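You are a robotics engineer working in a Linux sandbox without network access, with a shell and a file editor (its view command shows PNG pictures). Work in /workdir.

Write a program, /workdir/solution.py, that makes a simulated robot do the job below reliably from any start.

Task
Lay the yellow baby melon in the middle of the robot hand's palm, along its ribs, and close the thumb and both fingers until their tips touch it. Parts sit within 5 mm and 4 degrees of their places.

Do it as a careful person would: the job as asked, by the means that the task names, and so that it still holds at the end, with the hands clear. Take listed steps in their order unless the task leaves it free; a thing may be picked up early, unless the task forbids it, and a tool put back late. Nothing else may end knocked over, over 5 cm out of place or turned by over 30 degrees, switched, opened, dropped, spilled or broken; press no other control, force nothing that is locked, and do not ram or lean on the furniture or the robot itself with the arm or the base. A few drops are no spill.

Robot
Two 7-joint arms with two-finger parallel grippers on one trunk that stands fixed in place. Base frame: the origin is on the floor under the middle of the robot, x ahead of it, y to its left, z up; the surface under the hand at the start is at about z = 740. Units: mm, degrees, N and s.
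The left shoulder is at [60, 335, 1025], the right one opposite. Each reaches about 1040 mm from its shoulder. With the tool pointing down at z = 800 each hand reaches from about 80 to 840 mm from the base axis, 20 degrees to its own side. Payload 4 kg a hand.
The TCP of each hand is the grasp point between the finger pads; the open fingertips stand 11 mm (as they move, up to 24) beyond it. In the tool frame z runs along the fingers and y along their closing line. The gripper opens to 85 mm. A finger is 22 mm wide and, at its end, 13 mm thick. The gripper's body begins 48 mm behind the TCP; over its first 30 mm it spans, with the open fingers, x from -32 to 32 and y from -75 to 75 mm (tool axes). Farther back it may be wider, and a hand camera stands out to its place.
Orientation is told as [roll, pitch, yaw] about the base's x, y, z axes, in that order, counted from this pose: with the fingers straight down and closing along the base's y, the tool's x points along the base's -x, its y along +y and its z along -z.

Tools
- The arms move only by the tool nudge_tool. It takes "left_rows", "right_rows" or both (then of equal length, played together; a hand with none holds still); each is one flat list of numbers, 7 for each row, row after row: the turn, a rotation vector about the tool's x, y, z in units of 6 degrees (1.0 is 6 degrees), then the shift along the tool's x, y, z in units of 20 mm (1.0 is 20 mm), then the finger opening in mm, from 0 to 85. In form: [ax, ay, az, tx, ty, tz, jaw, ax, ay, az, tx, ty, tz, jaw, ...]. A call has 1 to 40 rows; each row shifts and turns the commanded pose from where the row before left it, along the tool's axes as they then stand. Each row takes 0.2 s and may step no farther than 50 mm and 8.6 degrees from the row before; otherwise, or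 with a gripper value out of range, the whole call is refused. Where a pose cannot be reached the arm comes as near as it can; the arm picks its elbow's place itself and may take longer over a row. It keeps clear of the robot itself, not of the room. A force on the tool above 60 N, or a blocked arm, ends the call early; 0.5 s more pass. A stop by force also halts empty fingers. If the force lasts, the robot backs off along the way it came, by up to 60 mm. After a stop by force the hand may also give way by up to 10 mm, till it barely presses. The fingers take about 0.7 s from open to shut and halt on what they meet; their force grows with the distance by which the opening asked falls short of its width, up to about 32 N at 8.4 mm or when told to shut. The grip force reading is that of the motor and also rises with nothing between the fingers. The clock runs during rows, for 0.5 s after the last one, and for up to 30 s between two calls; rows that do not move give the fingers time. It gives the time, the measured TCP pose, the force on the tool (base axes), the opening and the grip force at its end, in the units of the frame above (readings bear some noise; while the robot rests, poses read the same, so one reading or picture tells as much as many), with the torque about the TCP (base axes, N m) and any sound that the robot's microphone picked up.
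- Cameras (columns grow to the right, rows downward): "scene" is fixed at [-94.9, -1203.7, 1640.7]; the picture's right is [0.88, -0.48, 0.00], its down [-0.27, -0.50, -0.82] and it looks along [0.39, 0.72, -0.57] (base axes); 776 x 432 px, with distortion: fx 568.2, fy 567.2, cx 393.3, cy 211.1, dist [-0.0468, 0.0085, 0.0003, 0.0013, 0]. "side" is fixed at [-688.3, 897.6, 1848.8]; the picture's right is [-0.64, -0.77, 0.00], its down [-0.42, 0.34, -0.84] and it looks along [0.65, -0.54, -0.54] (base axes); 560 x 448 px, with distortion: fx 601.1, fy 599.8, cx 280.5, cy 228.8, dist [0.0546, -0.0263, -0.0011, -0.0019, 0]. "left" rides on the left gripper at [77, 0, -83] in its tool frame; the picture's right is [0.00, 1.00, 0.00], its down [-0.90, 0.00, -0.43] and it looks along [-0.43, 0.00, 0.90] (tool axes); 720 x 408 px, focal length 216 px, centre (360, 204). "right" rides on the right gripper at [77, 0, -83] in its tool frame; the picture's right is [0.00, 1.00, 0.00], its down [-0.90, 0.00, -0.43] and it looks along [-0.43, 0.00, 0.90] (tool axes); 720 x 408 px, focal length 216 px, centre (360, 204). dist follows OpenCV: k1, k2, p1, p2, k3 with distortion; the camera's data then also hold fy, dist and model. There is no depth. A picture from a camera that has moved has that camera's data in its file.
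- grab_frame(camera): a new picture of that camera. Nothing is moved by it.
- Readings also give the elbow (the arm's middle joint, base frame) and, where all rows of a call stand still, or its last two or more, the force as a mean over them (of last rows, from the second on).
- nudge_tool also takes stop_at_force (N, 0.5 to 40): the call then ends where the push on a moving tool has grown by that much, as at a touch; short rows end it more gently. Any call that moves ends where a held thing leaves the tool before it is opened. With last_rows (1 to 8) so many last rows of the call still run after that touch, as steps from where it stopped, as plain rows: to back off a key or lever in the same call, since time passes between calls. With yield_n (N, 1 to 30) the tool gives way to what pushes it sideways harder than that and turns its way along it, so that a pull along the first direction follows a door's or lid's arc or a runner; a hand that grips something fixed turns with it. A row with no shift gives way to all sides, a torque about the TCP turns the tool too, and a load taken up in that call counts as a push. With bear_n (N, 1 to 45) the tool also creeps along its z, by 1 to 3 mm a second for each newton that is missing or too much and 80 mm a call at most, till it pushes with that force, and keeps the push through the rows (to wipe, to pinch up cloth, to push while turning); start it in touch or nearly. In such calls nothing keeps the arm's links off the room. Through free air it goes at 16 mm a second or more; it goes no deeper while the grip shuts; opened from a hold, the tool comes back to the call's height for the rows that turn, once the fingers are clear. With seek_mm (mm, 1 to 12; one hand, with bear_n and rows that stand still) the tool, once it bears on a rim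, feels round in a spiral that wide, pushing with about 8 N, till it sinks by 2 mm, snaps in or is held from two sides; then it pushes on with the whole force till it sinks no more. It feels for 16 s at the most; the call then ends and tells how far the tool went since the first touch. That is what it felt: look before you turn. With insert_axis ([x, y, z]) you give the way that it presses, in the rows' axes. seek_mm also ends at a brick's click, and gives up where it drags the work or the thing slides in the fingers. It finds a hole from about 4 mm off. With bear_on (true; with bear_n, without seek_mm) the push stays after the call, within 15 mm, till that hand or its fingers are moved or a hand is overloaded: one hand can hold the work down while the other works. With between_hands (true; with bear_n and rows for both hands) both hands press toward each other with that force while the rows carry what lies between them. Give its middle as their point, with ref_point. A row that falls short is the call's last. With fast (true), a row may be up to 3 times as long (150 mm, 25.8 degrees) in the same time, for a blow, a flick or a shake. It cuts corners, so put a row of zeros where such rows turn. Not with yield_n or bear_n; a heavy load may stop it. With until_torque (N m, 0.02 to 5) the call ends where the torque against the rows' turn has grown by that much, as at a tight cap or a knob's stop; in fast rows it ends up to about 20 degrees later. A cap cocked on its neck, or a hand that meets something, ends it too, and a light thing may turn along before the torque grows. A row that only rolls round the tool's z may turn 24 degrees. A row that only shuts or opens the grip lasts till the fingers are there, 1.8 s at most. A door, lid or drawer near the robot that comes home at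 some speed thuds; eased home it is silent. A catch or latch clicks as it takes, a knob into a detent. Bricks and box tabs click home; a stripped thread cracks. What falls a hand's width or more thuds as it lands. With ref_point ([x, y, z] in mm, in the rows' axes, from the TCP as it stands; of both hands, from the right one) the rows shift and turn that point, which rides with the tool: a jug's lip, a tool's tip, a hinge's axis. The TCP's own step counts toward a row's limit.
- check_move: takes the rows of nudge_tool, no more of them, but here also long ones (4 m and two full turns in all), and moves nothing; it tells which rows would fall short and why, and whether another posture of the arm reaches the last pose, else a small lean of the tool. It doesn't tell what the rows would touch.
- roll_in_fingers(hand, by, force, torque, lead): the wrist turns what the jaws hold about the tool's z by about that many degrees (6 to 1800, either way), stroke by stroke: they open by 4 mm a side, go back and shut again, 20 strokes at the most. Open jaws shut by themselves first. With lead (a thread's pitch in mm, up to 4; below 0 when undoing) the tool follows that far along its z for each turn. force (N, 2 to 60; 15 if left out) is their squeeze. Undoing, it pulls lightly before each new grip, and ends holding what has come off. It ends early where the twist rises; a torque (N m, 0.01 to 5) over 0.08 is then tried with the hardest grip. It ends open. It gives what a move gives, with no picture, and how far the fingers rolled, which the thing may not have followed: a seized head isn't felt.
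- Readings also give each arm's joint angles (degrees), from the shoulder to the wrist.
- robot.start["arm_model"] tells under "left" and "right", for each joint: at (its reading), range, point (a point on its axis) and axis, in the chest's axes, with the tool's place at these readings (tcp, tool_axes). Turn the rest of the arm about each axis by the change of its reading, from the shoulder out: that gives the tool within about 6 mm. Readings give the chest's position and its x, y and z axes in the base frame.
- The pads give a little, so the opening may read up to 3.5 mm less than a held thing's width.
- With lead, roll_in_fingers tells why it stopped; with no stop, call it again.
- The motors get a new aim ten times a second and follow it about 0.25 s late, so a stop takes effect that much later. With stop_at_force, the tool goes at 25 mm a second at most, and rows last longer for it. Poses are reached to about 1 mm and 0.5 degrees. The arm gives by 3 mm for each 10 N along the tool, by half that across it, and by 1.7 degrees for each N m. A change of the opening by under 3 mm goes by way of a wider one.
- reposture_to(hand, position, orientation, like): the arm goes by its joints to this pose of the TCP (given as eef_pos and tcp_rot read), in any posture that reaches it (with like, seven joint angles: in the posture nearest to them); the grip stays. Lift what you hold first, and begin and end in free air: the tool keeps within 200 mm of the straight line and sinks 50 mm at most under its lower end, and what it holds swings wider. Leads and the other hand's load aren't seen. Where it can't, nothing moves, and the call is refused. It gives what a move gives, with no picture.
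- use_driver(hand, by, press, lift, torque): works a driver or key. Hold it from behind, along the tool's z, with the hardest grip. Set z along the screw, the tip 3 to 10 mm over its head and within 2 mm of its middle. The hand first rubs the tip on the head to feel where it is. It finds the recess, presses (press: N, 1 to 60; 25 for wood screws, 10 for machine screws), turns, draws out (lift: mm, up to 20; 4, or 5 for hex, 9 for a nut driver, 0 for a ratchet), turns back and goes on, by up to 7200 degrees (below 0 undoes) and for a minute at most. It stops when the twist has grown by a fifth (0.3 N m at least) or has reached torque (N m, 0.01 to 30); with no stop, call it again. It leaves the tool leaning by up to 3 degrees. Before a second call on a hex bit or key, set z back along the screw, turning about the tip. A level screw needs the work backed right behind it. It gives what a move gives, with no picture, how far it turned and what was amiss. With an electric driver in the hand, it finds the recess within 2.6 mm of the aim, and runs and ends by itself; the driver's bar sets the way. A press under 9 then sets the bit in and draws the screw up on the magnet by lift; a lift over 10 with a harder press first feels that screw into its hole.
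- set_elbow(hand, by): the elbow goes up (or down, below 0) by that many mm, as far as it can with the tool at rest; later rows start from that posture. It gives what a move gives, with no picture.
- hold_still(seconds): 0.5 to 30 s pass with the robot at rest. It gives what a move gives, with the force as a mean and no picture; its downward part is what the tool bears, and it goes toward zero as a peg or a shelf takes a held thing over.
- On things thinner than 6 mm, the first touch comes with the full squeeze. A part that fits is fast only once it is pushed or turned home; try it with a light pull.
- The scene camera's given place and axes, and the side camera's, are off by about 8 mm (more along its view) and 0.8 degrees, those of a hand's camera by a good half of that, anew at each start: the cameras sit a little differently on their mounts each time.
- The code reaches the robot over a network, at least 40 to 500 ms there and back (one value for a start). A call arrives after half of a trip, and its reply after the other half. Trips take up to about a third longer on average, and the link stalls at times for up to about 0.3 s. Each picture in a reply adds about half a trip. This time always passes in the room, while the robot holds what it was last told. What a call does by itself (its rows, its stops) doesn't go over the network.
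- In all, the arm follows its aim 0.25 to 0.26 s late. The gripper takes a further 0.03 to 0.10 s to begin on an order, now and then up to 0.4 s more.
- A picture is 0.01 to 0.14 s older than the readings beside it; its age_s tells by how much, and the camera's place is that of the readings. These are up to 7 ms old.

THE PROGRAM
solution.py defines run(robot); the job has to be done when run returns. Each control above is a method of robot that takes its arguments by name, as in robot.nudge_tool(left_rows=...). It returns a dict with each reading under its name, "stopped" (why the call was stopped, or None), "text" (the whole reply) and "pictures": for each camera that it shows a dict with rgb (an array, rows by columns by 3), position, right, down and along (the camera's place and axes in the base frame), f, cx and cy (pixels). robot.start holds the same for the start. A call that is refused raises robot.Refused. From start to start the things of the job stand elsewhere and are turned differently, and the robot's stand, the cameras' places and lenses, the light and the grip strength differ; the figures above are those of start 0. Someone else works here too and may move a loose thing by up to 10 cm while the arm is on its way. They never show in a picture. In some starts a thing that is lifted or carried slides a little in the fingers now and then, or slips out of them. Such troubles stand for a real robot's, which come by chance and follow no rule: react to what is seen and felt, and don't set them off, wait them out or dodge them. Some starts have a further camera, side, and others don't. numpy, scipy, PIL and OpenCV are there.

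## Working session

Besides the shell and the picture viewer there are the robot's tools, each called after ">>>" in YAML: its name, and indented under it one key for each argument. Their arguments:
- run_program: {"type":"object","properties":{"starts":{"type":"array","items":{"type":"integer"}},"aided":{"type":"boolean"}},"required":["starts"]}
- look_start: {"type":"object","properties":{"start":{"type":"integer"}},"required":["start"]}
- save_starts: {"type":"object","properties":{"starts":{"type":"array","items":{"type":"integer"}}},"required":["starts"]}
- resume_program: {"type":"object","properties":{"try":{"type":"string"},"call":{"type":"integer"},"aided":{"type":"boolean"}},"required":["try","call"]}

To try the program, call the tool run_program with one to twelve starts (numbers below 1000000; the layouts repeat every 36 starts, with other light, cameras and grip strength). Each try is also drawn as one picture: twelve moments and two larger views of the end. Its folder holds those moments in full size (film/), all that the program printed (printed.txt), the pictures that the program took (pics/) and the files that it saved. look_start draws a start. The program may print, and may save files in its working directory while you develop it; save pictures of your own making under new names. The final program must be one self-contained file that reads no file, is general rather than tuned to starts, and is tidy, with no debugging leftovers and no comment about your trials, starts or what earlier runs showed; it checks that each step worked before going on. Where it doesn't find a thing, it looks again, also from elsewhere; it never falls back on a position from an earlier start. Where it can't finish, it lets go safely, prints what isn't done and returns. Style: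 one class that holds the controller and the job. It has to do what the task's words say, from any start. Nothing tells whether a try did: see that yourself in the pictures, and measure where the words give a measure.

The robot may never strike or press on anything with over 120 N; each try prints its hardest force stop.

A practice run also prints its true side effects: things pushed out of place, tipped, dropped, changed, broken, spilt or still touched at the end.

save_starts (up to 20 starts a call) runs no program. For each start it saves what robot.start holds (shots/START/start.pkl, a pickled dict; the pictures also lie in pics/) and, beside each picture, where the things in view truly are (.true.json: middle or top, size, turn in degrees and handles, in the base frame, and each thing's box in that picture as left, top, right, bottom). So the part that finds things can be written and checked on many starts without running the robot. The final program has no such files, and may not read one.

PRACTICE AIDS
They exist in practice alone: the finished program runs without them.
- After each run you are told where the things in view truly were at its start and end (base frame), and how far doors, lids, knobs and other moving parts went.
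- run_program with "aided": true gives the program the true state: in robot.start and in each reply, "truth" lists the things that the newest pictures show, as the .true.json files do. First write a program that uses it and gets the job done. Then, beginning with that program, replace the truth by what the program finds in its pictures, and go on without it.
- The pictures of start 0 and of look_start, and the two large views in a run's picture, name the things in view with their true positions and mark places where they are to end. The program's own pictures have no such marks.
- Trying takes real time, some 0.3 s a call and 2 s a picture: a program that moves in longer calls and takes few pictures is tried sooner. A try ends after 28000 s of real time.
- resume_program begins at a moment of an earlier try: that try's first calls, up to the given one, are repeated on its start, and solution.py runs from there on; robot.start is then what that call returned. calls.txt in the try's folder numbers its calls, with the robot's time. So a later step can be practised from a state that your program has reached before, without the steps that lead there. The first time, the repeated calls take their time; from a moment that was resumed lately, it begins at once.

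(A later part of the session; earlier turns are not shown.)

>>> run_program:
  starts: [228,229,230,231,232,233,234,235,236,237,238,239]

```text
start 228: the program ran to its end; ended at 275 s after 139 calls; force stops 0; side effects: none; picture: runs/031_start228/film.png
truly, at the start (base frame, mm): baby melon middle [489.0, 31.0, 767.0], turned -162.0 degrees; robot back finger middle [387.0, -200.0, 826.0], turned to -0.0 degrees (shut 0.0, open 96.0); robot front finger middle [352.0, -200.0, 826.0], turned to -0.0 degrees (shut 0.0, open 96.0); robot thumb middle [370.0, -40.0, 826.0], turned to -0.0 degrees (shut 0.0, open 96.0); melon rest middle [340.0, 130.0, 744.0], turned -90.0 degrees; leaflet middle [598.0, -474.0, 873.0], turned -93.0 degrees
truly, at the end (base frame, mm): baby melon middle [370.0, -121.0, 851.0], turned -180.0 degrees; leaflet middle [598.0, -474.0, 873.0], turned -93.0 degrees; robot front finger middle [352.0, -161.0, 851.0], turned to 80.6 degrees (shut 0.0, open 96.0); robot back finger middle [387.0, -161.0, 851.0], turned to 80.4 degrees (shut 0.0, open 96.0)
truly, parts that move: robot back finger turns from 0 (shut) to 96 (open) degrees: -0 at the start, -0 to 80.7 on the way, 80.4 at the end; robot front finger turns from 0 (shut) to 96 (open) degrees: -0 at the start, -0 to 80.8 on the way, 80.6 at the end; robot thumb turns from 0 (shut) to 96 (open) degrees: -0 at the start, -0 to 81.2 on the way, 81.1 at the end
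The melon lies in the palm, and the thumb and both fingers touch it.

start 229: the program ran to its end; ended at 276 s after 135 calls; force stops 0; side effects: none; picture: runs/031_start229/film.png
truly, at the start (base frame, mm): baby melon middle [381.0, -76.0, 767.0], turned -179.0 degrees; robot thumb middle [370.0, -140.0, 826.0], turned to -0.0 degrees (shut 0.0, open 96.0); melon rest middle [340.0, 30.0, 744.0], turned -90.0 degrees; leaflet middle [636.0, -401.0, 873.0], turned -94.0 degrees; robot back finger middle [387.0, -300.0, 826.0], turned to -0.0 degrees (shut 0.0, open 96.0); robot front finger middle [352.0, -300.0, 826.0], turned to -0.0 degrees (shut 0.0, open 96.0)
truly, at the end (base frame, mm): baby melon middle [369.0, -222.0, 851.0], turned -179.0 degrees; robot front finger middle [352.0, -262.0, 851.0], turned to 79.8 degrees (shut 0.0, open 96.0); robot back finger middle [387.0, -261.0, 851.0], turned to 80.4 degrees (shut 0.0, open 96.0); robot thumb middle [370.0, -179.0, 851.0], turned to 81.5 degrees (shut 0.0, open 96.0); leaflet middle [636.0, -401.0, 873.0], turned -94.0 degrees
truly, parts that move: robot thumb turns from 0 (shut) to 96 (open) degrees: -0 at the start, -0 to 81.7 on the way, 81.5 at the end; robot back finger turns from 0 (shut) to 96 (open) degrees: -0 at the start, -0 to 80.8 on the way, 80.4 at the end; robot front finger turns from 0 (shut) to 96 (open) degrees: -0 at the start, -0 to 80 on the way, 79.8 at the end
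The melon lies in the palm, and the thumb and both fingers touch it.

start 230: the program ran to its end; ended at 262 s after 134 calls; force stops 0; side effects: none; picture: runs/031_start230/film.png
truly, at the start (base frame, mm): baby melon middle [447.0, 114.0, 767.0], turned 165.0 degrees; robot back finger middle [387.0, -200.0, 826.0], turned to -0.0 degrees (shut 0.0, open 96.0); robot front finger middle [352.0, -200.0, 826.0], turned to -0.0 degrees (shut 0.0, open 96.0); robot thumb middle [370.0, -40.0, 826.0], turned to -0.0 degrees (shut 0.0, open 96.0); leaflet middle [740.0, -370.0, 873.0], turned -94.0 degrees; melon rest middle [340.0, 130.0, 744.0], turned -90.0 degrees
truly, at the end (base frame, mm): baby melon middle [368.0, -121.0, 851.0], turned 179.0 degrees; robot front finger middle [352.0, -162.0, 851.0], turned to 80.1 degrees (shut 0.0, open 96.0); robot back finger middle [387.0, -162.0, 851.0], turned to 80.4 degrees (shut 0.0, open 96.0)
truly, parts that move: robot back finger turns from 0 (shut) to 96 (open) degrees: -0 at the start, -0 to 80.5 on the way, 80.4 at the end; robot front finger turns from 0 (shut) to 96 (open) degrees: -0 at the start, -0 to 80.2 on the way, 80.1 at the end; robot thumb turns from 0 (shut) to 96 (open) degrees: -0 at the start, -0 to 81.7 on the way, 81.4 at the end
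The melon lies in the palm, and the thumb and both fingers touch it.

start 231: the program ran to its end; ended at 370 s after 200 calls; force stops 0; side effects: none; picture: runs/031_start231/film.png
truly, at the start (base frame, mm): baby melon middle [306.0, 176.0, 767.0], turned -17.0 degrees; robot back finger middle [438.0, -200.0, 826.0], turned to -0.0 degrees (shut 0.0, open 96.0); robot front finger middle [403.0, -200.0, 826.0], turned to -0.0 degrees (shut 0.0, open 96.0); robot thumb middle [420.0, -40.0, 826.0], turned to -0.0 degrees (shut 0.0, open 96.0); melon rest middle [390.0, 130.0, 744.0], turned -90.0 degrees
truly, at the end (base frame, mm): baby melon middle [419.0, -121.0, 850.0], turned 180.0 degrees; robot front finger middle [403.0, -161.0, 851.0], turned to 80.5 degrees (shut 0.0, open 96.0); robot back finger middle [438.0, -161.0, 851.0], turned to 80.8 degrees (shut 0.0, open 96.0)
truly, parts that move: robot back finger turns from 0 (shut) to 96 (open) degrees: -0 at the start, -0 to 81 on the way, 80.8 at the end; robot front finger turns from 0 (shut) to 96 (open) degrees: -0 at the start, -0 to 80.6 on the way, 80.5 at the end; robot thumb turns from 0 (shut) to 96 (open) degrees: -0 at the start, -0 to 82.2 on the way, 81.6 at the end
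The melon is not where it was.
The melon slipped out of the fingers.
The melon lies in the palm, and the thumb and both fingers touch it.

start 232: the program ran to its end; ended at 262 s after 133 calls; force stops 0; side effects: none; picture: runs/031_start232/film.png
truly, at the start (base frame, mm): baby melon middle [455.0, 34.0, 767.0], turned -65.0 degrees; leaflet middle [603.0, -345.0, 873.0], turned -81.0 degrees; robot back finger middle [387.0, -250.0, 826.0], turned to -0.0 degrees (shut 0.0, open 96.0); robot front finger middle [352.0, -250.0, 826.0], turned to -0.0 degrees (shut 0.0, open 96.0); robot thumb middle [370.0, -90.0, 826.0], turned to -0.0 degrees (shut 0.0, open 96.0); melon rest middle [340.0, 80.0, 744.0], turned -90.0 degrees
truly, at the end (base frame, mm): baby melon middle [369.0, -169.0, 851.0], turned 0.0 degrees; robot front finger middle [352.0, -211.0, 851.0], turned to 80.9 degrees (shut 0.0, open 96.0); robot back finger middle [387.0, -211.0, 851.0], turned to 81.5 degrees (shut 0.0, open 96.0); leaflet middle [603.0, -345.0, 873.0], turned -81.0 degrees; robot thumb middle [370.0, -129.0, 851.0], turned to 80.4 degrees (shut 0.0, open 96.0)
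truly, parts that move: robot back finger turns from 0 (shut) to 96 (open) degrees: -0 at the start, -0 to 81.6 on the way, 81.5 at the end; robot front finger turns from 0 (shut) to 96 (open) degrees: -0 at the start, -0 to 81 on the way, 80.9 at the end; robot thumb turns from 0 (shut) to 96 (open) degrees: -0 at the start, -0 to 80.6 on the way, 80.4 at the end
The melon lies in the palm, and the thumb and both fingers touch it.

start 233: the program ran to its end; ended at 305 s after 133 calls; force stops 0; side effects: none; picture: runs/031_start233/film.png
truly, at the start (base frame, mm): baby melon middle [487.0, 218.0, 767.0], turned -29.0 degrees; robot back finger middle [437.0, -200.0, 826.0], turned to -0.0 degrees (shut 0.0, open 96.0); robot front finger middle [402.0, -200.0, 826.0], turned to -0.0 degrees (shut 0.0, open 96.0); leaflet middle [633.0, -382.0, 873.0], turned -97.0 degrees; robot thumb middle [420.0, -40.0, 826.0], turned to -0.0 degrees (shut 0.0, open 96.0); melon rest middle [361.0, 122.0, 744.0], turned -63.0 degrees
truly, at the end (base frame, mm): baby melon middle [417.0, -121.0, 851.0], turned 1.0 degrees; robot front finger middle [402.0, -162.0, 851.0], turned to 80.0 degrees (shut 0.0, open 96.0); leaflet middle [633.0, -382.0, 873.0], turned -97.0 degrees; robot back finger middle [437.0, -161.0, 851.0], turned to 81.3 degrees (shut 0.0, open 96.0)
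truly, parts that move: robot back finger turns from 0 (shut) to 96 (open) degrees: -0 at the start, -0 to 81.4 on the way, 81.3 at the end; robot front finger turns from 0 (shut) to 96 (open) degrees: -0 at the start, -0 to 80 on the way, 80 at the end; robot thumb turns from 0 (shut) to 96 (open) degrees: -0 at the start, -0 to 81.6 on the way, 81.2 at the end
The melon lies in the palm, and the thumb and both fingers touch it.

start 234: the program ran to its end; ended at 346 s after 188 calls; force stops 0; side effects: none; picture: runs/031_start234/film.png
truly, at the start (base frame, mm): baby melon middle [336.0, 135.0, 767.0], turned -95.0 degrees; robot back finger middle [437.0, -100.0, 826.0], turned to -0.0 degrees (shut 0.0, open 96.0); robot front finger middle [402.0, -100.0, 826.0], turned to -0.0 degrees (shut 0.0, open 96.0); robot thumb middle [420.0, 60.0, 826.0], turned to -0.0 degrees (shut 0.0, open 96.0); melon rest middle [390.0, 230.0, 744.0], turned -90.0 degrees
truly, at the end (base frame, mm): baby melon middle [421.0, -21.0, 850.0], turned -180.0 degrees; melon rest middle [390.0, 230.0, 744.0], turned -90.0 degrees
truly, parts that move: robot back finger turns from 0 (shut) to 96 (open) degrees: -0 at the start, -0 to 80.9 on the way, 80.8 at the end; robot front finger turns from 0 (shut) to 96 (open) degrees: -0 at the start, -0 to 81.1 on the way, 81 at the end; robot thumb turns from 0 (shut) to 96 (open) degrees: -0 at the start, -0 to 81.8 on the way, 81.4 at the end
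The melon is not where it was.
The melon slipped out of the fingers.
The melon lies in the palm, and the thumb and both fingers touch it.

start 235: the program ran to its end; ended at 300 s after 143 calls; force stops 0; side effects: none; picture: runs/031_start235/film.png
truly, at the start (base frame, mm): baby melon middle [332.0, 118.0, 767.0], turned -2.0 degrees; robot back finger middle [387.0, -100.0, 826.0], turned to -0.0 degrees (shut 0.0, open 96.0); robot thumb middle [370.0, 60.0, 826.0], turned to -0.0 degrees (shut 0.0, open 96.0); robot front finger middle [352.0, -100.0, 826.0], turned to -0.0 degrees (shut 0.0, open 96.0); melon rest middle [340.0, 230.0, 744.0], turned -90.0 degrees; leaflet middle [617.0, -357.0, 873.0], turned -93.0 degrees
truly, at the end (base frame, mm): baby melon middle [368.0, -20.0, 851.0], turned 0.0 degrees; leaflet middle [617.0, -357.0, 873.0], turned -93.0 degrees; melon rest middle [340.0, 230.0, 744.0], turned -90.0 degrees
truly, parts that move: robot back finger turns from 0 (shut) to 96 (open) degrees: -0 at the start, -0 to 81.3 on the way, 81.1 at the end; robot thumb turns from 0 (shut) to 96 (open) degrees: -0 at the start, -0 to 81.5 on the way, 81 at the end; robot front finger turns from 0 (shut) to 96 (open) degrees: -0 at the start, -0 to 80.3 on the way, 80.2 at the end
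The melon lies in the palm, and the thumb and both fingers touch it.

start 236: the program ran to its end; ended at 288 s after 139 calls; force stops 0; side effects: none; picture: runs/031_start236/film.png
truly, at the start (base frame, mm): baby melon middle [554.0, 270.0, 767.0], turned 1.0 degrees; robot back finger middle [487.0, -150.0, 826.0], turned to -0.0 degrees (shut 0.0, open 96.0); robot front finger middle [452.0, -150.0, 826.0], turned to -0.0 degrees (shut 0.0, open 96.0); robot thumb middle [470.0, 10.0, 826.0], turned to -0.0 degrees (shut 0.0, open 96.0); melon rest middle [440.0, 180.0, 744.0], turned -90.0 degrees; leaflet middle [741.0, -369.0, 873.0], turned -78.0 degrees
truly, at the end (base frame, mm): baby melon middle [469.0, -69.0, 851.0], turned 0.0 degrees
truly, parts that move: robot back finger turns from 0 (shut) to 96 (open) degrees: -0 at the start, -0 to 81.7 on the way, 81.6 at the end; robot front finger turns from 0 (shut) to 96 (open) degrees: -0 at the start, -0 to 81.2 on the way, 81.1 at the end; robot thumb turns from 0 (shut) to 96 (open) degrees: -0 at the start, -0 to 80.7 on the way, 80.3 at the end
The melon lies in the palm, and the thumb and both fingers touch it.

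start 237: the program ran to its end; ended at 349 s after 193 calls; force stops 0; side effects: none; picture: runs/031_start237/film.png
truly, at the start (base frame, mm): baby melon middle [273.0, 214.0, 767.0], turned -122.0 degrees; robot thumb middle [370.0, 10.0, 826.0], turned to -0.0 degrees (shut 0.0, open 96.0); robot back finger middle [388.0, -150.0, 826.0], turned to -0.0 degrees (shut 0.0, open 96.0); robot front finger middle [353.0, -150.0, 826.0], turned to -0.0 degrees (shut 0.0, open 96.0); melon rest middle [340.0, 180.0, 744.0], turned -90.0 degrees
truly, at the end (base frame, mm): baby melon middle [369.0, -71.0, 850.0], turned 180.0 degrees; leaflet middle [639.0, -388.0, 873.0], turned -96.0 degrees; robot front finger middle [353.0, -111.0, 851.0], turned to 80.4 degrees (shut 0.0, open 96.0); robot back finger middle [388.0, -111.0, 851.0], turned to 80.8 degrees (shut 0.0, open 96.0)
truly, parts that move: robot thumb turns from 0 (shut) to 96 (open) degrees: -0 at the start, -0 to 81.8 on the way, 81.1 at the end; robot back finger turns from 0 (shut) to 96 (open) degrees: -0 at the start, -0 to 80.9 on the way, 80.8 at the end; robot front finger turns from 0 (shut) to 96 (open) degrees: -0 at the start, -0 to 80.5 on the way, 80.4 at the end
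The melon is not where it was.
The melon does not lie right in the palm yet.
The melon lies in the palm, and the thumb and both fingers touch it.

start 238: the program ran to its end; ended at 370 s after 174 calls; force stops 0; side effects: none; picture: runs/031_start238/film.png
truly, at the start (base frame, mm): baby melon middle [480.0, 174.0, 767.0], turned 52.0 degrees; robot back finger middle [437.0, -250.0, 826.0], turned to -0.0 degrees (shut 0.0, open 96.0); robot thumb middle [420.0, -90.0, 826.0], turned to -0.0 degrees (shut 0.0, open 96.0); robot front finger middle [402.0, -250.0, 826.0], turned to -0.0 degrees (shut 0.0, open 96.0); leaflet middle [639.0, -422.0, 873.0], turned -69.0 degrees; melon rest middle [390.0, 80.0, 744.0], turned -90.0 degrees
truly, at the end (base frame, mm): baby melon middle [419.0, -169.0, 850.0], turned -1.0 degrees; robot front finger middle [402.0, -211.0, 851.0], turned to 81.6 degrees (shut 0.0, open 96.0); robot back finger middle [437.0, -211.0, 851.0], turned to 81.7 degrees (shut 0.0, open 96.0); leaflet middle [639.0, -422.0, 873.0], turned -69.0 degrees; robot thumb middle [420.0, -129.0, 851.0], turned to 80.5 degrees (shut 0.0, open 96.0)
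truly, parts that move: robot back finger turns from 0 (shut) to 96 (open) degrees: -0 at the start, -0 to 81.9 on the way, 81.7 at the end; robot thumb turns from 0 (shut) to 96 (open) degrees: -0 at the start, -0 to 81.2 on the way, 80.5 at the end; robot front finger turns from 0 (shut) to 96 (open) degrees: -0 at the start, -0 to 81.8 on the way, 81.6 at the end
The melon slipped out of the fingers.
The melon lies in the palm, and the thumb and both fingers touch it.

start 239: the program ran to its end; ended at 295 s after 140 calls; force stops 0; side effects: none; picture: runs/031_start239/film.png
truly, at the start (base frame, mm): baby melon middle [408.0, 260.0, 767.0], turned 140.0 degrees; robot thumb middle [420.0, -40.0, 826.0], turned to -0.0 degrees (shut 0.0, open 96.0); robot back finger middle [438.0, -200.0, 826.0], turned to -0.0 degrees (shut 0.0, open 96.0); robot front finger middle [403.0, -200.0, 826.0], turned to -0.0 degrees (shut 0.0, open 96.0); melon rest middle [390.0, 130.0, 744.0], turned -90.0 degrees
truly, at the end (base frame, mm): baby melon middle [422.0, -119.0, 851.0], turned -179.0 degrees; robot front finger middle [403.0, -161.0, 851.0], turned to 81.4 degrees (shut 0.0, open 96.0); robot back finger middle [438.0, -161.0, 851.0], turned to 81.1 degrees (shut 0.0, open 96.0); leaflet middle [689.0, -455.0, 873.0], turned -87.0 degrees
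truly, parts that move: robot thumb turns from 0 (shut) to 96 (open) degrees: -0 at the start, -0 to 80.6 on the way, 80.2 at the end; robot back finger turns from 0 (shut) to 96 (open) degrees: -0 at the start, -0 to 81.5 on the way, 81.1 at the end; robot front finger turns from 0 (shut) to 96 (open) degrees: -0 at the start, -0 to 81.6 on the way, 81.4 at the end
The melon lies in the palm, and the thumb and both fingers touch it.
```

>>> run_program:
  starts: [240,241,242,243,244,245,246,247,248,249,250,251]

```text
start 240: the program ran to its end; ended at 298 s after 144 calls; force stops 0; side effects: none; picture: runs/032_start240/film.png
truly, at the start (base frame, mm): baby melon middle [468.0, 21.0, 766.0], turned 84.0 degrees; robot back finger middle [387.0, -200.0, 826.0], turned to -0.0 degrees (shut 0.0, open 96.0); robot front finger middle [352.0, -200.0, 826.0], turned to -0.0 degrees (shut 0.0, open 96.0); robot thumb middle [370.0, -40.0, 826.0], turned to -0.0 degrees (shut 0.0, open 96.0); melon rest middle [316.0, 45.0, 744.0], turned -87.0 degrees; leaflet middle [607.0, -377.0, 873.0], turned -83.0 degrees
truly, at the end (base frame, mm): baby melon middle [371.0, -119.0, 850.0], turned 179.0 degrees; leaflet middle [607.0, -377.0, 873.0], turned -83.0 degrees; robot front finger middle [352.0, -161.0, 851.0], turned to 82.0 degrees (shut 0.0, open 96.0); robot back finger middle [387.0, -161.0, 851.0], turned to 81.4 degrees (shut 0.0, open 96.0)
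truly, parts that move: robot back finger turns from 0 (shut) to 96 (open) degrees: -0 at the start, -0 to 81.6 on the way, 81.4 at the end; robot front finger turns from 0 (shut) to 96 (open) degrees: -0 at the start, -0 to 82.2 on the way, 82 at the end; robot thumb turns from 0 (shut) to 96 (open) degrees: -0 at the start, -0 to 80.3 on the way, 80 at the end
The melon lies in the palm, and the thumb and both fingers touch it.

start 241: the program ran to its end; ended at 323 s after 162 calls; force stops 0; side effects: none; picture: runs/032_start241/film.png
truly, at the start (base frame, mm): baby melon middle [335.0, 67.0, 767.0], turned -68.0 degrees; robot back finger middle [437.0, -200.0, 826.0], turned to -0.0 degrees (shut 0.0, open 96.0); robot front finger middle [402.0, -200.0, 826.0], turned to -0.0 degrees (shut 0.0, open 96.0); robot thumb middle [420.0, -40.0, 826.0], turned to -0.0 degrees (shut 0.0, open 96.0); leaflet middle [715.0, -301.0, 873.0], turned -93.0 degrees; melon rest middle [390.0, 130.0, 744.0], turned -90.0 degrees
truly, at the end (base frame, mm): baby melon middle [421.0, -120.0, 851.0], turned -179.0 degrees; robot front finger middle [402.0, -161.0, 851.0], turned to 80.9 degrees (shut 0.0, open 96.0); robot back finger middle [437.0, -161.0, 851.0], turned to 80.8 degrees (shut 0.0, open 96.0)
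truly, parts that move: robot back finger turns from 0 (shut) to 96 (open) degrees: -0 at the start, -0 to 81.1 on the way, 80.8 at the end; robot front finger turns from 0 (shut) to 96 (open) degrees: -0 at the start, -0 to 81.1 on the way, 80.9 at the end; robot thumb turns from 0 (shut) to 96 (open) degrees: -0 at the start, -0 to 81.3 on the way, 81 at the end
The melon slipped out of the fingers.
The melon lies in the palm, and the thumb and both fingers touch it.

start 242: the program ran to its end; ended at 357 s after 167 calls; force stops 0; side effects: none; picture: runs/032_start242/film.png
truly, at the start (base frame, mm): baby melon middle [330.0, 124.0, 767.0], turned -14.0 degrees; robot back finger middle [437.0, -250.0, 826.0], turned to -0.0 degrees (shut 0.0, open 96.0); robot front finger middle [402.0, -250.0, 826.0], turned to -0.0 degrees (shut 0.0, open 96.0); robot thumb middle [420.0, -90.0, 826.0], turned to -0.0 degrees (shut 0.0, open 96.0); leaflet middle [725.0, -326.0, 873.0], turned -84.0 degrees; melon rest middle [390.0, 80.0, 744.0], turned -90.0 degrees
truly, at the end (base frame, mm): baby melon middle [419.0, -169.0, 851.0], turned 1.0 degrees; robot front finger middle [402.0, -211.0, 851.0], turned to 81.0 degrees (shut 0.0, open 96.0); robot back finger middle [437.0, -211.0, 851.0], turned to 81.6 degrees (shut 0.0, open 96.0); robot thumb middle [420.0, -129.0, 851.0], turned to 80.3 degrees (shut 0.0, open 96.0)
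truly, parts that move: robot back finger turns from 0 (shut) to 96 (open) degrees: -0 at the start, -0 to 81.9 on the way, 81.6 at the end; robot front finger turns from 0 (shut) to 96 (open) degrees: -0 at the start, -0 to 81.1 on the way, 81 at the end; robot thumb turns from 0 (shut) to 96 (open) degrees: -0 at the start, -0 to 81.1 on the way, 80.3 at the end
The melon does not lie right in the palm yet.
The melon lies in the palm, and the thumb and both fingers touch it.

start 243: the program ran to its end; ended at 315 s after 137 calls; force stops 0; side effects: none; picture: runs/032_start243/film.png
truly, at the start (base frame, mm): baby melon middle [259.0, 143.0, 767.0], turned -97.0 degrees; robot back finger middle [387.0, -200.0, 826.0], turned to -0.0 degrees (shut 0.0, open 96.0); robot front finger middle [352.0, -200.0, 826.0], turned to -0.0 degrees (shut 0.0, open 96.0); robot thumb middle [370.0, -40.0, 826.0], turned to -0.0 degrees (shut 0.0, open 96.0); melon rest middle [340.0, 130.0, 744.0], turned -90.0 degrees; leaflet middle [742.0, -420.0, 873.0], turned -91.0 degrees
truly, at the end (base frame, mm): baby melon middle [370.0, -120.0, 851.0], turned -180.0 degrees; robot front finger middle [352.0, -161.0, 851.0], turned to 80.8 degrees (shut 0.0, open 96.0); robot back finger middle [387.0, -161.0, 851.0], turned to 80.8 degrees (shut 0.0, open 96.0)
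truly, parts that move: robot back finger turns from 0 (shut) to 96 (open) degrees: -0 at the start, -0 to 81 on the way, 80.8 at the end; robot front finger turns from 0 (shut) to 96 (open) degrees: -0 at the start, -0 to 81 on the way, 80.8 at the end; robot thumb turns from 0 (shut) to 96 (open) degrees: -0 at the start, -0 to 81 on the way, 80.8 at the end
The melon lies in the palm, and the thumb and both fingers touch it.

start 244: the program ran to its end; ended at 307 s after 141 calls; force stops 0; side effects: none; picture: runs/032_start244/film.png
truly, at the start (base frame, mm): baby melon middle [300.0, 162.0, 767.0], turned -97.0 degrees; robot back finger middle [437.0, -250.0, 826.0], turned to -0.0 degrees (shut 0.0, open 96.0); robot front finger middle [402.0, -250.0, 826.0], turned to -0.0 degrees (shut 0.0, open 96.0); robot thumb middle [420.0, -90.0, 826.0], turned to -0.0 degrees (shut 0.0, open 96.0); leaflet middle [623.0, -364.0, 873.0], turned -79.0 degrees; melon rest middle [390.0, 80.0, 744.0], turned -90.0 degrees
truly, at the end (base frame, mm): baby melon middle [418.0, -169.0, 851.0], turned -1.0 degrees; robot front finger middle [402.0, -211.0, 851.0], turned to 81.3 degrees (shut 0.0, open 96.0); robot back finger middle [437.0, -211.0, 851.0], turned to 81.9 degrees (shut 0.0, open 96.0); leaflet middle [623.0, -364.0, 873.0], turned -79.0 degrees; robot thumb middle [420.0, -128.0, 851.0], turned to 80.0 degrees (shut 0.0, open 96.0)
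truly, parts that move: robot back finger turns from 0 (shut) to 96 (open) degrees: -0 at the start, -0 to 82.1 on the way, 81.9 at the end; robot front finger turns from 0 (shut) to 96 (open) degrees: -0 at the start, -0 to 81.5 on the way, 81.3 at the end; robot thumb turns from 0 (shut) to 96 (open) degrees: -0 at the start, -0 to 80.5 on the way, 80 at the end
The melon lies in the palm, and the thumb and both fingers touch it.

start 245: the program ran to its end; ended at 261 s after 140 calls; force stops 0; side effects: none; picture: runs/032_start245/film.png
truly, at the start (base frame, mm): baby melon middle [566.0, 19.0, 767.0], turned -27.0 degrees; robot back finger middle [487.0, -250.0, 826.0], turned to -0.0 degrees (shut 0.0, open 96.0); robot front finger middle [452.0, -250.0, 826.0], turned to -0.0 degrees (shut 0.0, open 96.0); robot thumb middle [470.0, -90.0, 826.0], turned to -0.0 degrees (shut 0.0, open 96.0); melon rest middle [440.0, 80.0, 744.0], turned -90.0 degrees; leaflet middle [724.0, -320.0, 873.0], turned -110.0 degrees
truly, at the end (base frame, mm): baby melon middle [468.0, -171.0, 851.0], turned 0.0 degrees; robot front finger middle [452.0, -212.0, 851.0], turned to 79.7 degrees (shut 0.0, open 96.0); robot back finger middle [487.0, -211.0, 851.0], turned to 80.5 degrees (shut 0.0, open 96.0); robot thumb middle [470.0, -129.0, 851.0], turned to 81.5 degrees (shut 0.0, open 96.0)
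truly, parts that move: robot back finger turns from 0 (shut) to 96 (open) degrees: -0 at the start, -0 to 80.6 on the way, 80.5 at the end; robot front finger turns from 0 (shut) to 96 (open) degrees: -0 at the start, -0 to 79.8 on the way, 79.7 at the end; robot thumb turns from 0 (shut) to 96 (open) degrees: -0 at the start, -0 to 81.7 on the way, 81.5 at the end
The melon lies in the palm, and the thumb and both fingers touch it.

start 246: the program ran to its end; ended at 339 s after 144 calls; force stops 0; side effects: none; picture: runs/032_start246/film.png
truly, at the start (base frame, mm): baby melon middle [356.0, 114.0, 767.0], turned -110.0 degrees; robot back finger middle [437.0, -100.0, 826.0], turned to -0.0 degrees (shut 0.0, open 96.0); robot front finger middle [402.0, -100.0, 826.0], turned to -0.0 degrees (shut 0.0, open 96.0); robot thumb middle [420.0, 60.0, 826.0], turned to -0.0 degrees (shut 0.0, open 96.0); melon rest middle [390.0, 230.0, 744.0], turned -90.0 degrees; leaflet middle [703.0, -161.0, 873.0], turned -72.0 degrees
truly, at the end (base frame, mm): baby melon middle [421.0, -19.0, 851.0], turned 0.0 degrees; melon rest middle [390.0, 230.0, 744.0], turned -90.0 degrees
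truly, parts that move: robot back finger turns from 0 (shut) to 96 (open) degrees: -0 at the start, -0 to 81.6 on the way, 81.3 at the end; robot front finger turns from 0 (shut) to 96 (open) degrees: -0 at the start, -0 to 81.4 on the way, 81.2 at the end; robot thumb turns from 0 (shut) to 96 (open) degrees: -0 at the start, -0 to 80.9 on the way, 80.3 at the end
The melon lies in the palm, and the thumb and both fingers touch it.

start 247: the program ran to its end; ended at 315 s after 144 calls; force stops 0; side effects: none; picture: runs/032_start247/film.png
truly, at the start (base frame, mm): baby melon middle [486.0, 306.0, 767.0], turned 66.0 degrees; robot front finger middle [402.0, -100.0, 826.0], turned to -0.0 degrees (shut 0.0, open 96.0); robot back finger middle [437.0, -100.0, 826.0], turned to -0.0 degrees (shut 0.0, open 96.0); robot thumb middle [420.0, 60.0, 826.0], turned to -0.0 degrees (shut 0.0, open 96.0); melon rest middle [390.0, 230.0, 744.0], turned -90.0 degrees; leaflet middle [669.0, -196.0, 873.0], turned -102.0 degrees
truly, at the end (base frame, mm): baby melon middle [418.0, -19.0, 851.0], turned 1.0 degrees; melon rest middle [390.0, 230.0, 744.0], turned -90.0 degrees
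truly, parts that move: robot front finger turns from 0 (shut) to 96 (open) degrees: -0 at the start, -0 to 80.6 on the way, 80.6 at the end; robot back finger turns from 0 (shut) to 96 (open) degrees: -0 at the start, -0 to 82.2 on the way, 82 at the end; robot thumb turns from 0 (shut) to 96 (open) degrees: -0 at the start, -0 to 81 on the way, 80.3 at the end
The melon lies in the palm, and the thumb and both fingers touch it.

start 248: the program ran to its end; ended at 266 s after 136 calls; force stops 0; side effects: none; picture: runs/032_start248/film.png
truly, at the start (base frame, mm): baby melon middle [427.0, 160.0, 766.0], turned 148.0 degrees; robot back finger middle [437.0, -150.0, 826.0], turned to -0.0 degrees (shut 0.0, open 96.0); robot front finger middle [402.0, -150.0, 826.0], turned to -0.0 degrees (shut 0.0, open 96.0); robot thumb middle [420.0, 10.0, 826.0], turned to -0.0 degrees (shut 0.0, open 96.0); leaflet middle [626.0, -223.0, 873.0], turned -96.0 degrees; melon rest middle [325.0, 82.0, 744.0], turned -88.0 degrees
truly, at the end (base frame, mm): baby melon middle [417.0, -71.0, 850.0], turned 0.0 degrees; robot front finger middle [402.0, -112.0, 851.0], turned to 79.7 degrees (shut 0.0, open 96.0)
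truly, parts that move: robot back finger turns from 0 (shut) to 96 (open) degrees: -0 at the start, -0 to 81 on the way, 80.9 at the end; robot front finger turns from 0 (shut) to 96 (open) degrees: -0 at the start, -0 to 79.8 on the way, 79.7 at the end; robot thumb turns from 0 (shut) to 96 (open) degrees: -0 at the start, -0 to 81.8 on the way, 81.4 at the end
The melon lies in the palm, and the thumb and both fingers touch it.

start 249: the program ran to its end; ended at 302 s after 166 calls; force stops 0; side effects: none; picture: runs/032_start249/film.png
truly, at the start (base frame, mm): baby melon middle [501.0, 95.0, 767.0], turned -56.0 degrees; robot back finger middle [387.0, -250.0, 826.0], turned to -0.0 degrees (shut 0.0, open 96.0); robot front finger middle [352.0, -250.0, 826.0], turned to -0.0 degrees (shut 0.0, open 96.0); robot thumb middle [370.0, -90.0, 826.0], turned to -0.0 degrees (shut 0.0, open 96.0); melon rest middle [340.0, 80.0, 744.0], turned -90.0 degrees; leaflet middle [620.0, -469.0, 873.0], turned -103.0 degrees
truly, at the end (base frame, mm): baby melon middle [370.0, -169.0, 851.0], turned 0.0 degrees; robot front finger middle [352.0, -211.0, 851.0], turned to 81.0 degrees (shut 0.0, open 96.0); robot back finger middle [387.0, -211.0, 851.0], turned to 81.4 degrees (shut 0.0, open 96.0); leaflet middle [620.0, -469.0, 873.0], turned -103.0 degrees; robot thumb middle [370.0, -129.0, 851.0], turned to 80.4 degrees (shut 0.0, open 96.0)
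truly, parts that move: robot back finger turns from 0 (shut) to 96 (open) degrees: -0 at the start, -0 to 81.6 on the way, 81.4 at the end; robot front finger turns from 0 (shut) to 96 (open) degrees: -0 at the start, -0 to 81.2 on the way, 81 at the end; robot thumb turns from 0 (shut) to 96 (open) degrees: -0 at the start, -0 to 80.9 on the way, 80.4 at the end
The melon is not where it was.
The melon lies in the palm, and the thumb and both fingers touch it.

start 250: the program ran to its end; ended at 263 s after 135 calls; force stops 0; side effects: none; picture: runs/032_start250/film.png
truly, at the start (base frame, mm): baby melon middle [629.0, 39.0, 767.0], turned -128.0 degrees; robot back finger middle [488.0, -200.0, 826.0], turned to -0.0 degrees (shut 0.0, open 96.0); robot front finger middle [453.0, -200.0, 826.0], turned to -0.0 degrees (shut 0.0, open 96.0); robot thumb middle [470.0, -40.0, 826.0], turned to -0.0 degrees (shut 0.0, open 96.0); leaflet middle [726.0, -297.0, 873.0], turned -72.0 degrees; melon rest middle [440.0, 130.0, 744.0], turned -90.0 degrees
truly, at the end (base frame, mm): baby melon middle [470.0, -120.0, 851.0], turned 0.0 degrees; robot front finger middle [453.0, -161.0, 851.0], turned to 80.5 degrees (shut 0.0, open 96.0); robot back finger middle [488.0, -161.0, 851.0], turned to 80.8 degrees (shut 0.0, open 96.0)
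truly, parts that move: robot back finger turns from 0 (shut) to 96 (open) degrees: -0 at the start, -0 to 80.9 on the way, 80.8 at the end; robot front finger turns from 0 (shut) to 96 (open) degrees: -0 at the start, -0 to 80.7 on the way, 80.5 at the end; robot thumb turns from 0 (shut) to 96 (open) degrees: -0 at the start, -0 to 81.3 on the way, 81 at the end
The melon lies in the palm, and the thumb and both fingers touch it.

start 251: the program ran to its end; ended at 264 s after 138 calls; force stops 0; side effects: none; picture: runs/032_start251/film.png
truly, at the start (base frame, mm): baby melon middle [672.0, 35.0, 766.0], turned 49.0 degrees; robot front finger middle [453.0, -200.0, 826.0], turned to -0.0 degrees (shut 0.0, open 96.0); robot back finger middle [488.0, -200.0, 826.0], turned to -0.0 degrees (shut 0.0, open 96.0); robot thumb middle [470.0, -40.0, 826.0], turned to -0.0 degrees (shut 0.0, open 96.0); melon rest middle [567.0, 82.0, 744.0], turned -78.0 degrees
truly, at the end (base frame, mm): baby melon middle [470.0, -120.0, 850.0], turned 1.0 degrees; robot front finger middle [453.0, -161.0, 851.0], turned to 80.4 degrees (shut 0.0, open 96.0); robot back finger middle [488.0, -161.0, 851.0], turned to 80.8 degrees (shut 0.0, open 96.0)
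truly, parts that move: robot front finger turns from 0 (shut) to 96 (open) degrees: -0 at the start, -0 to 80.6 on the way, 80.4 at the end; robot back finger turns from 0 (shut) to 96 (open) degrees: -0 at the start, -0 to 81.1 on the way, 80.8 at the end; robot thumb turns from 0 (shut) to 96 (open) degrees: -0 at the start, -0 to 80.9 on the way, 80.8 at the end
The melon lies in the palm, and the thumb and both fingers touch it.
```

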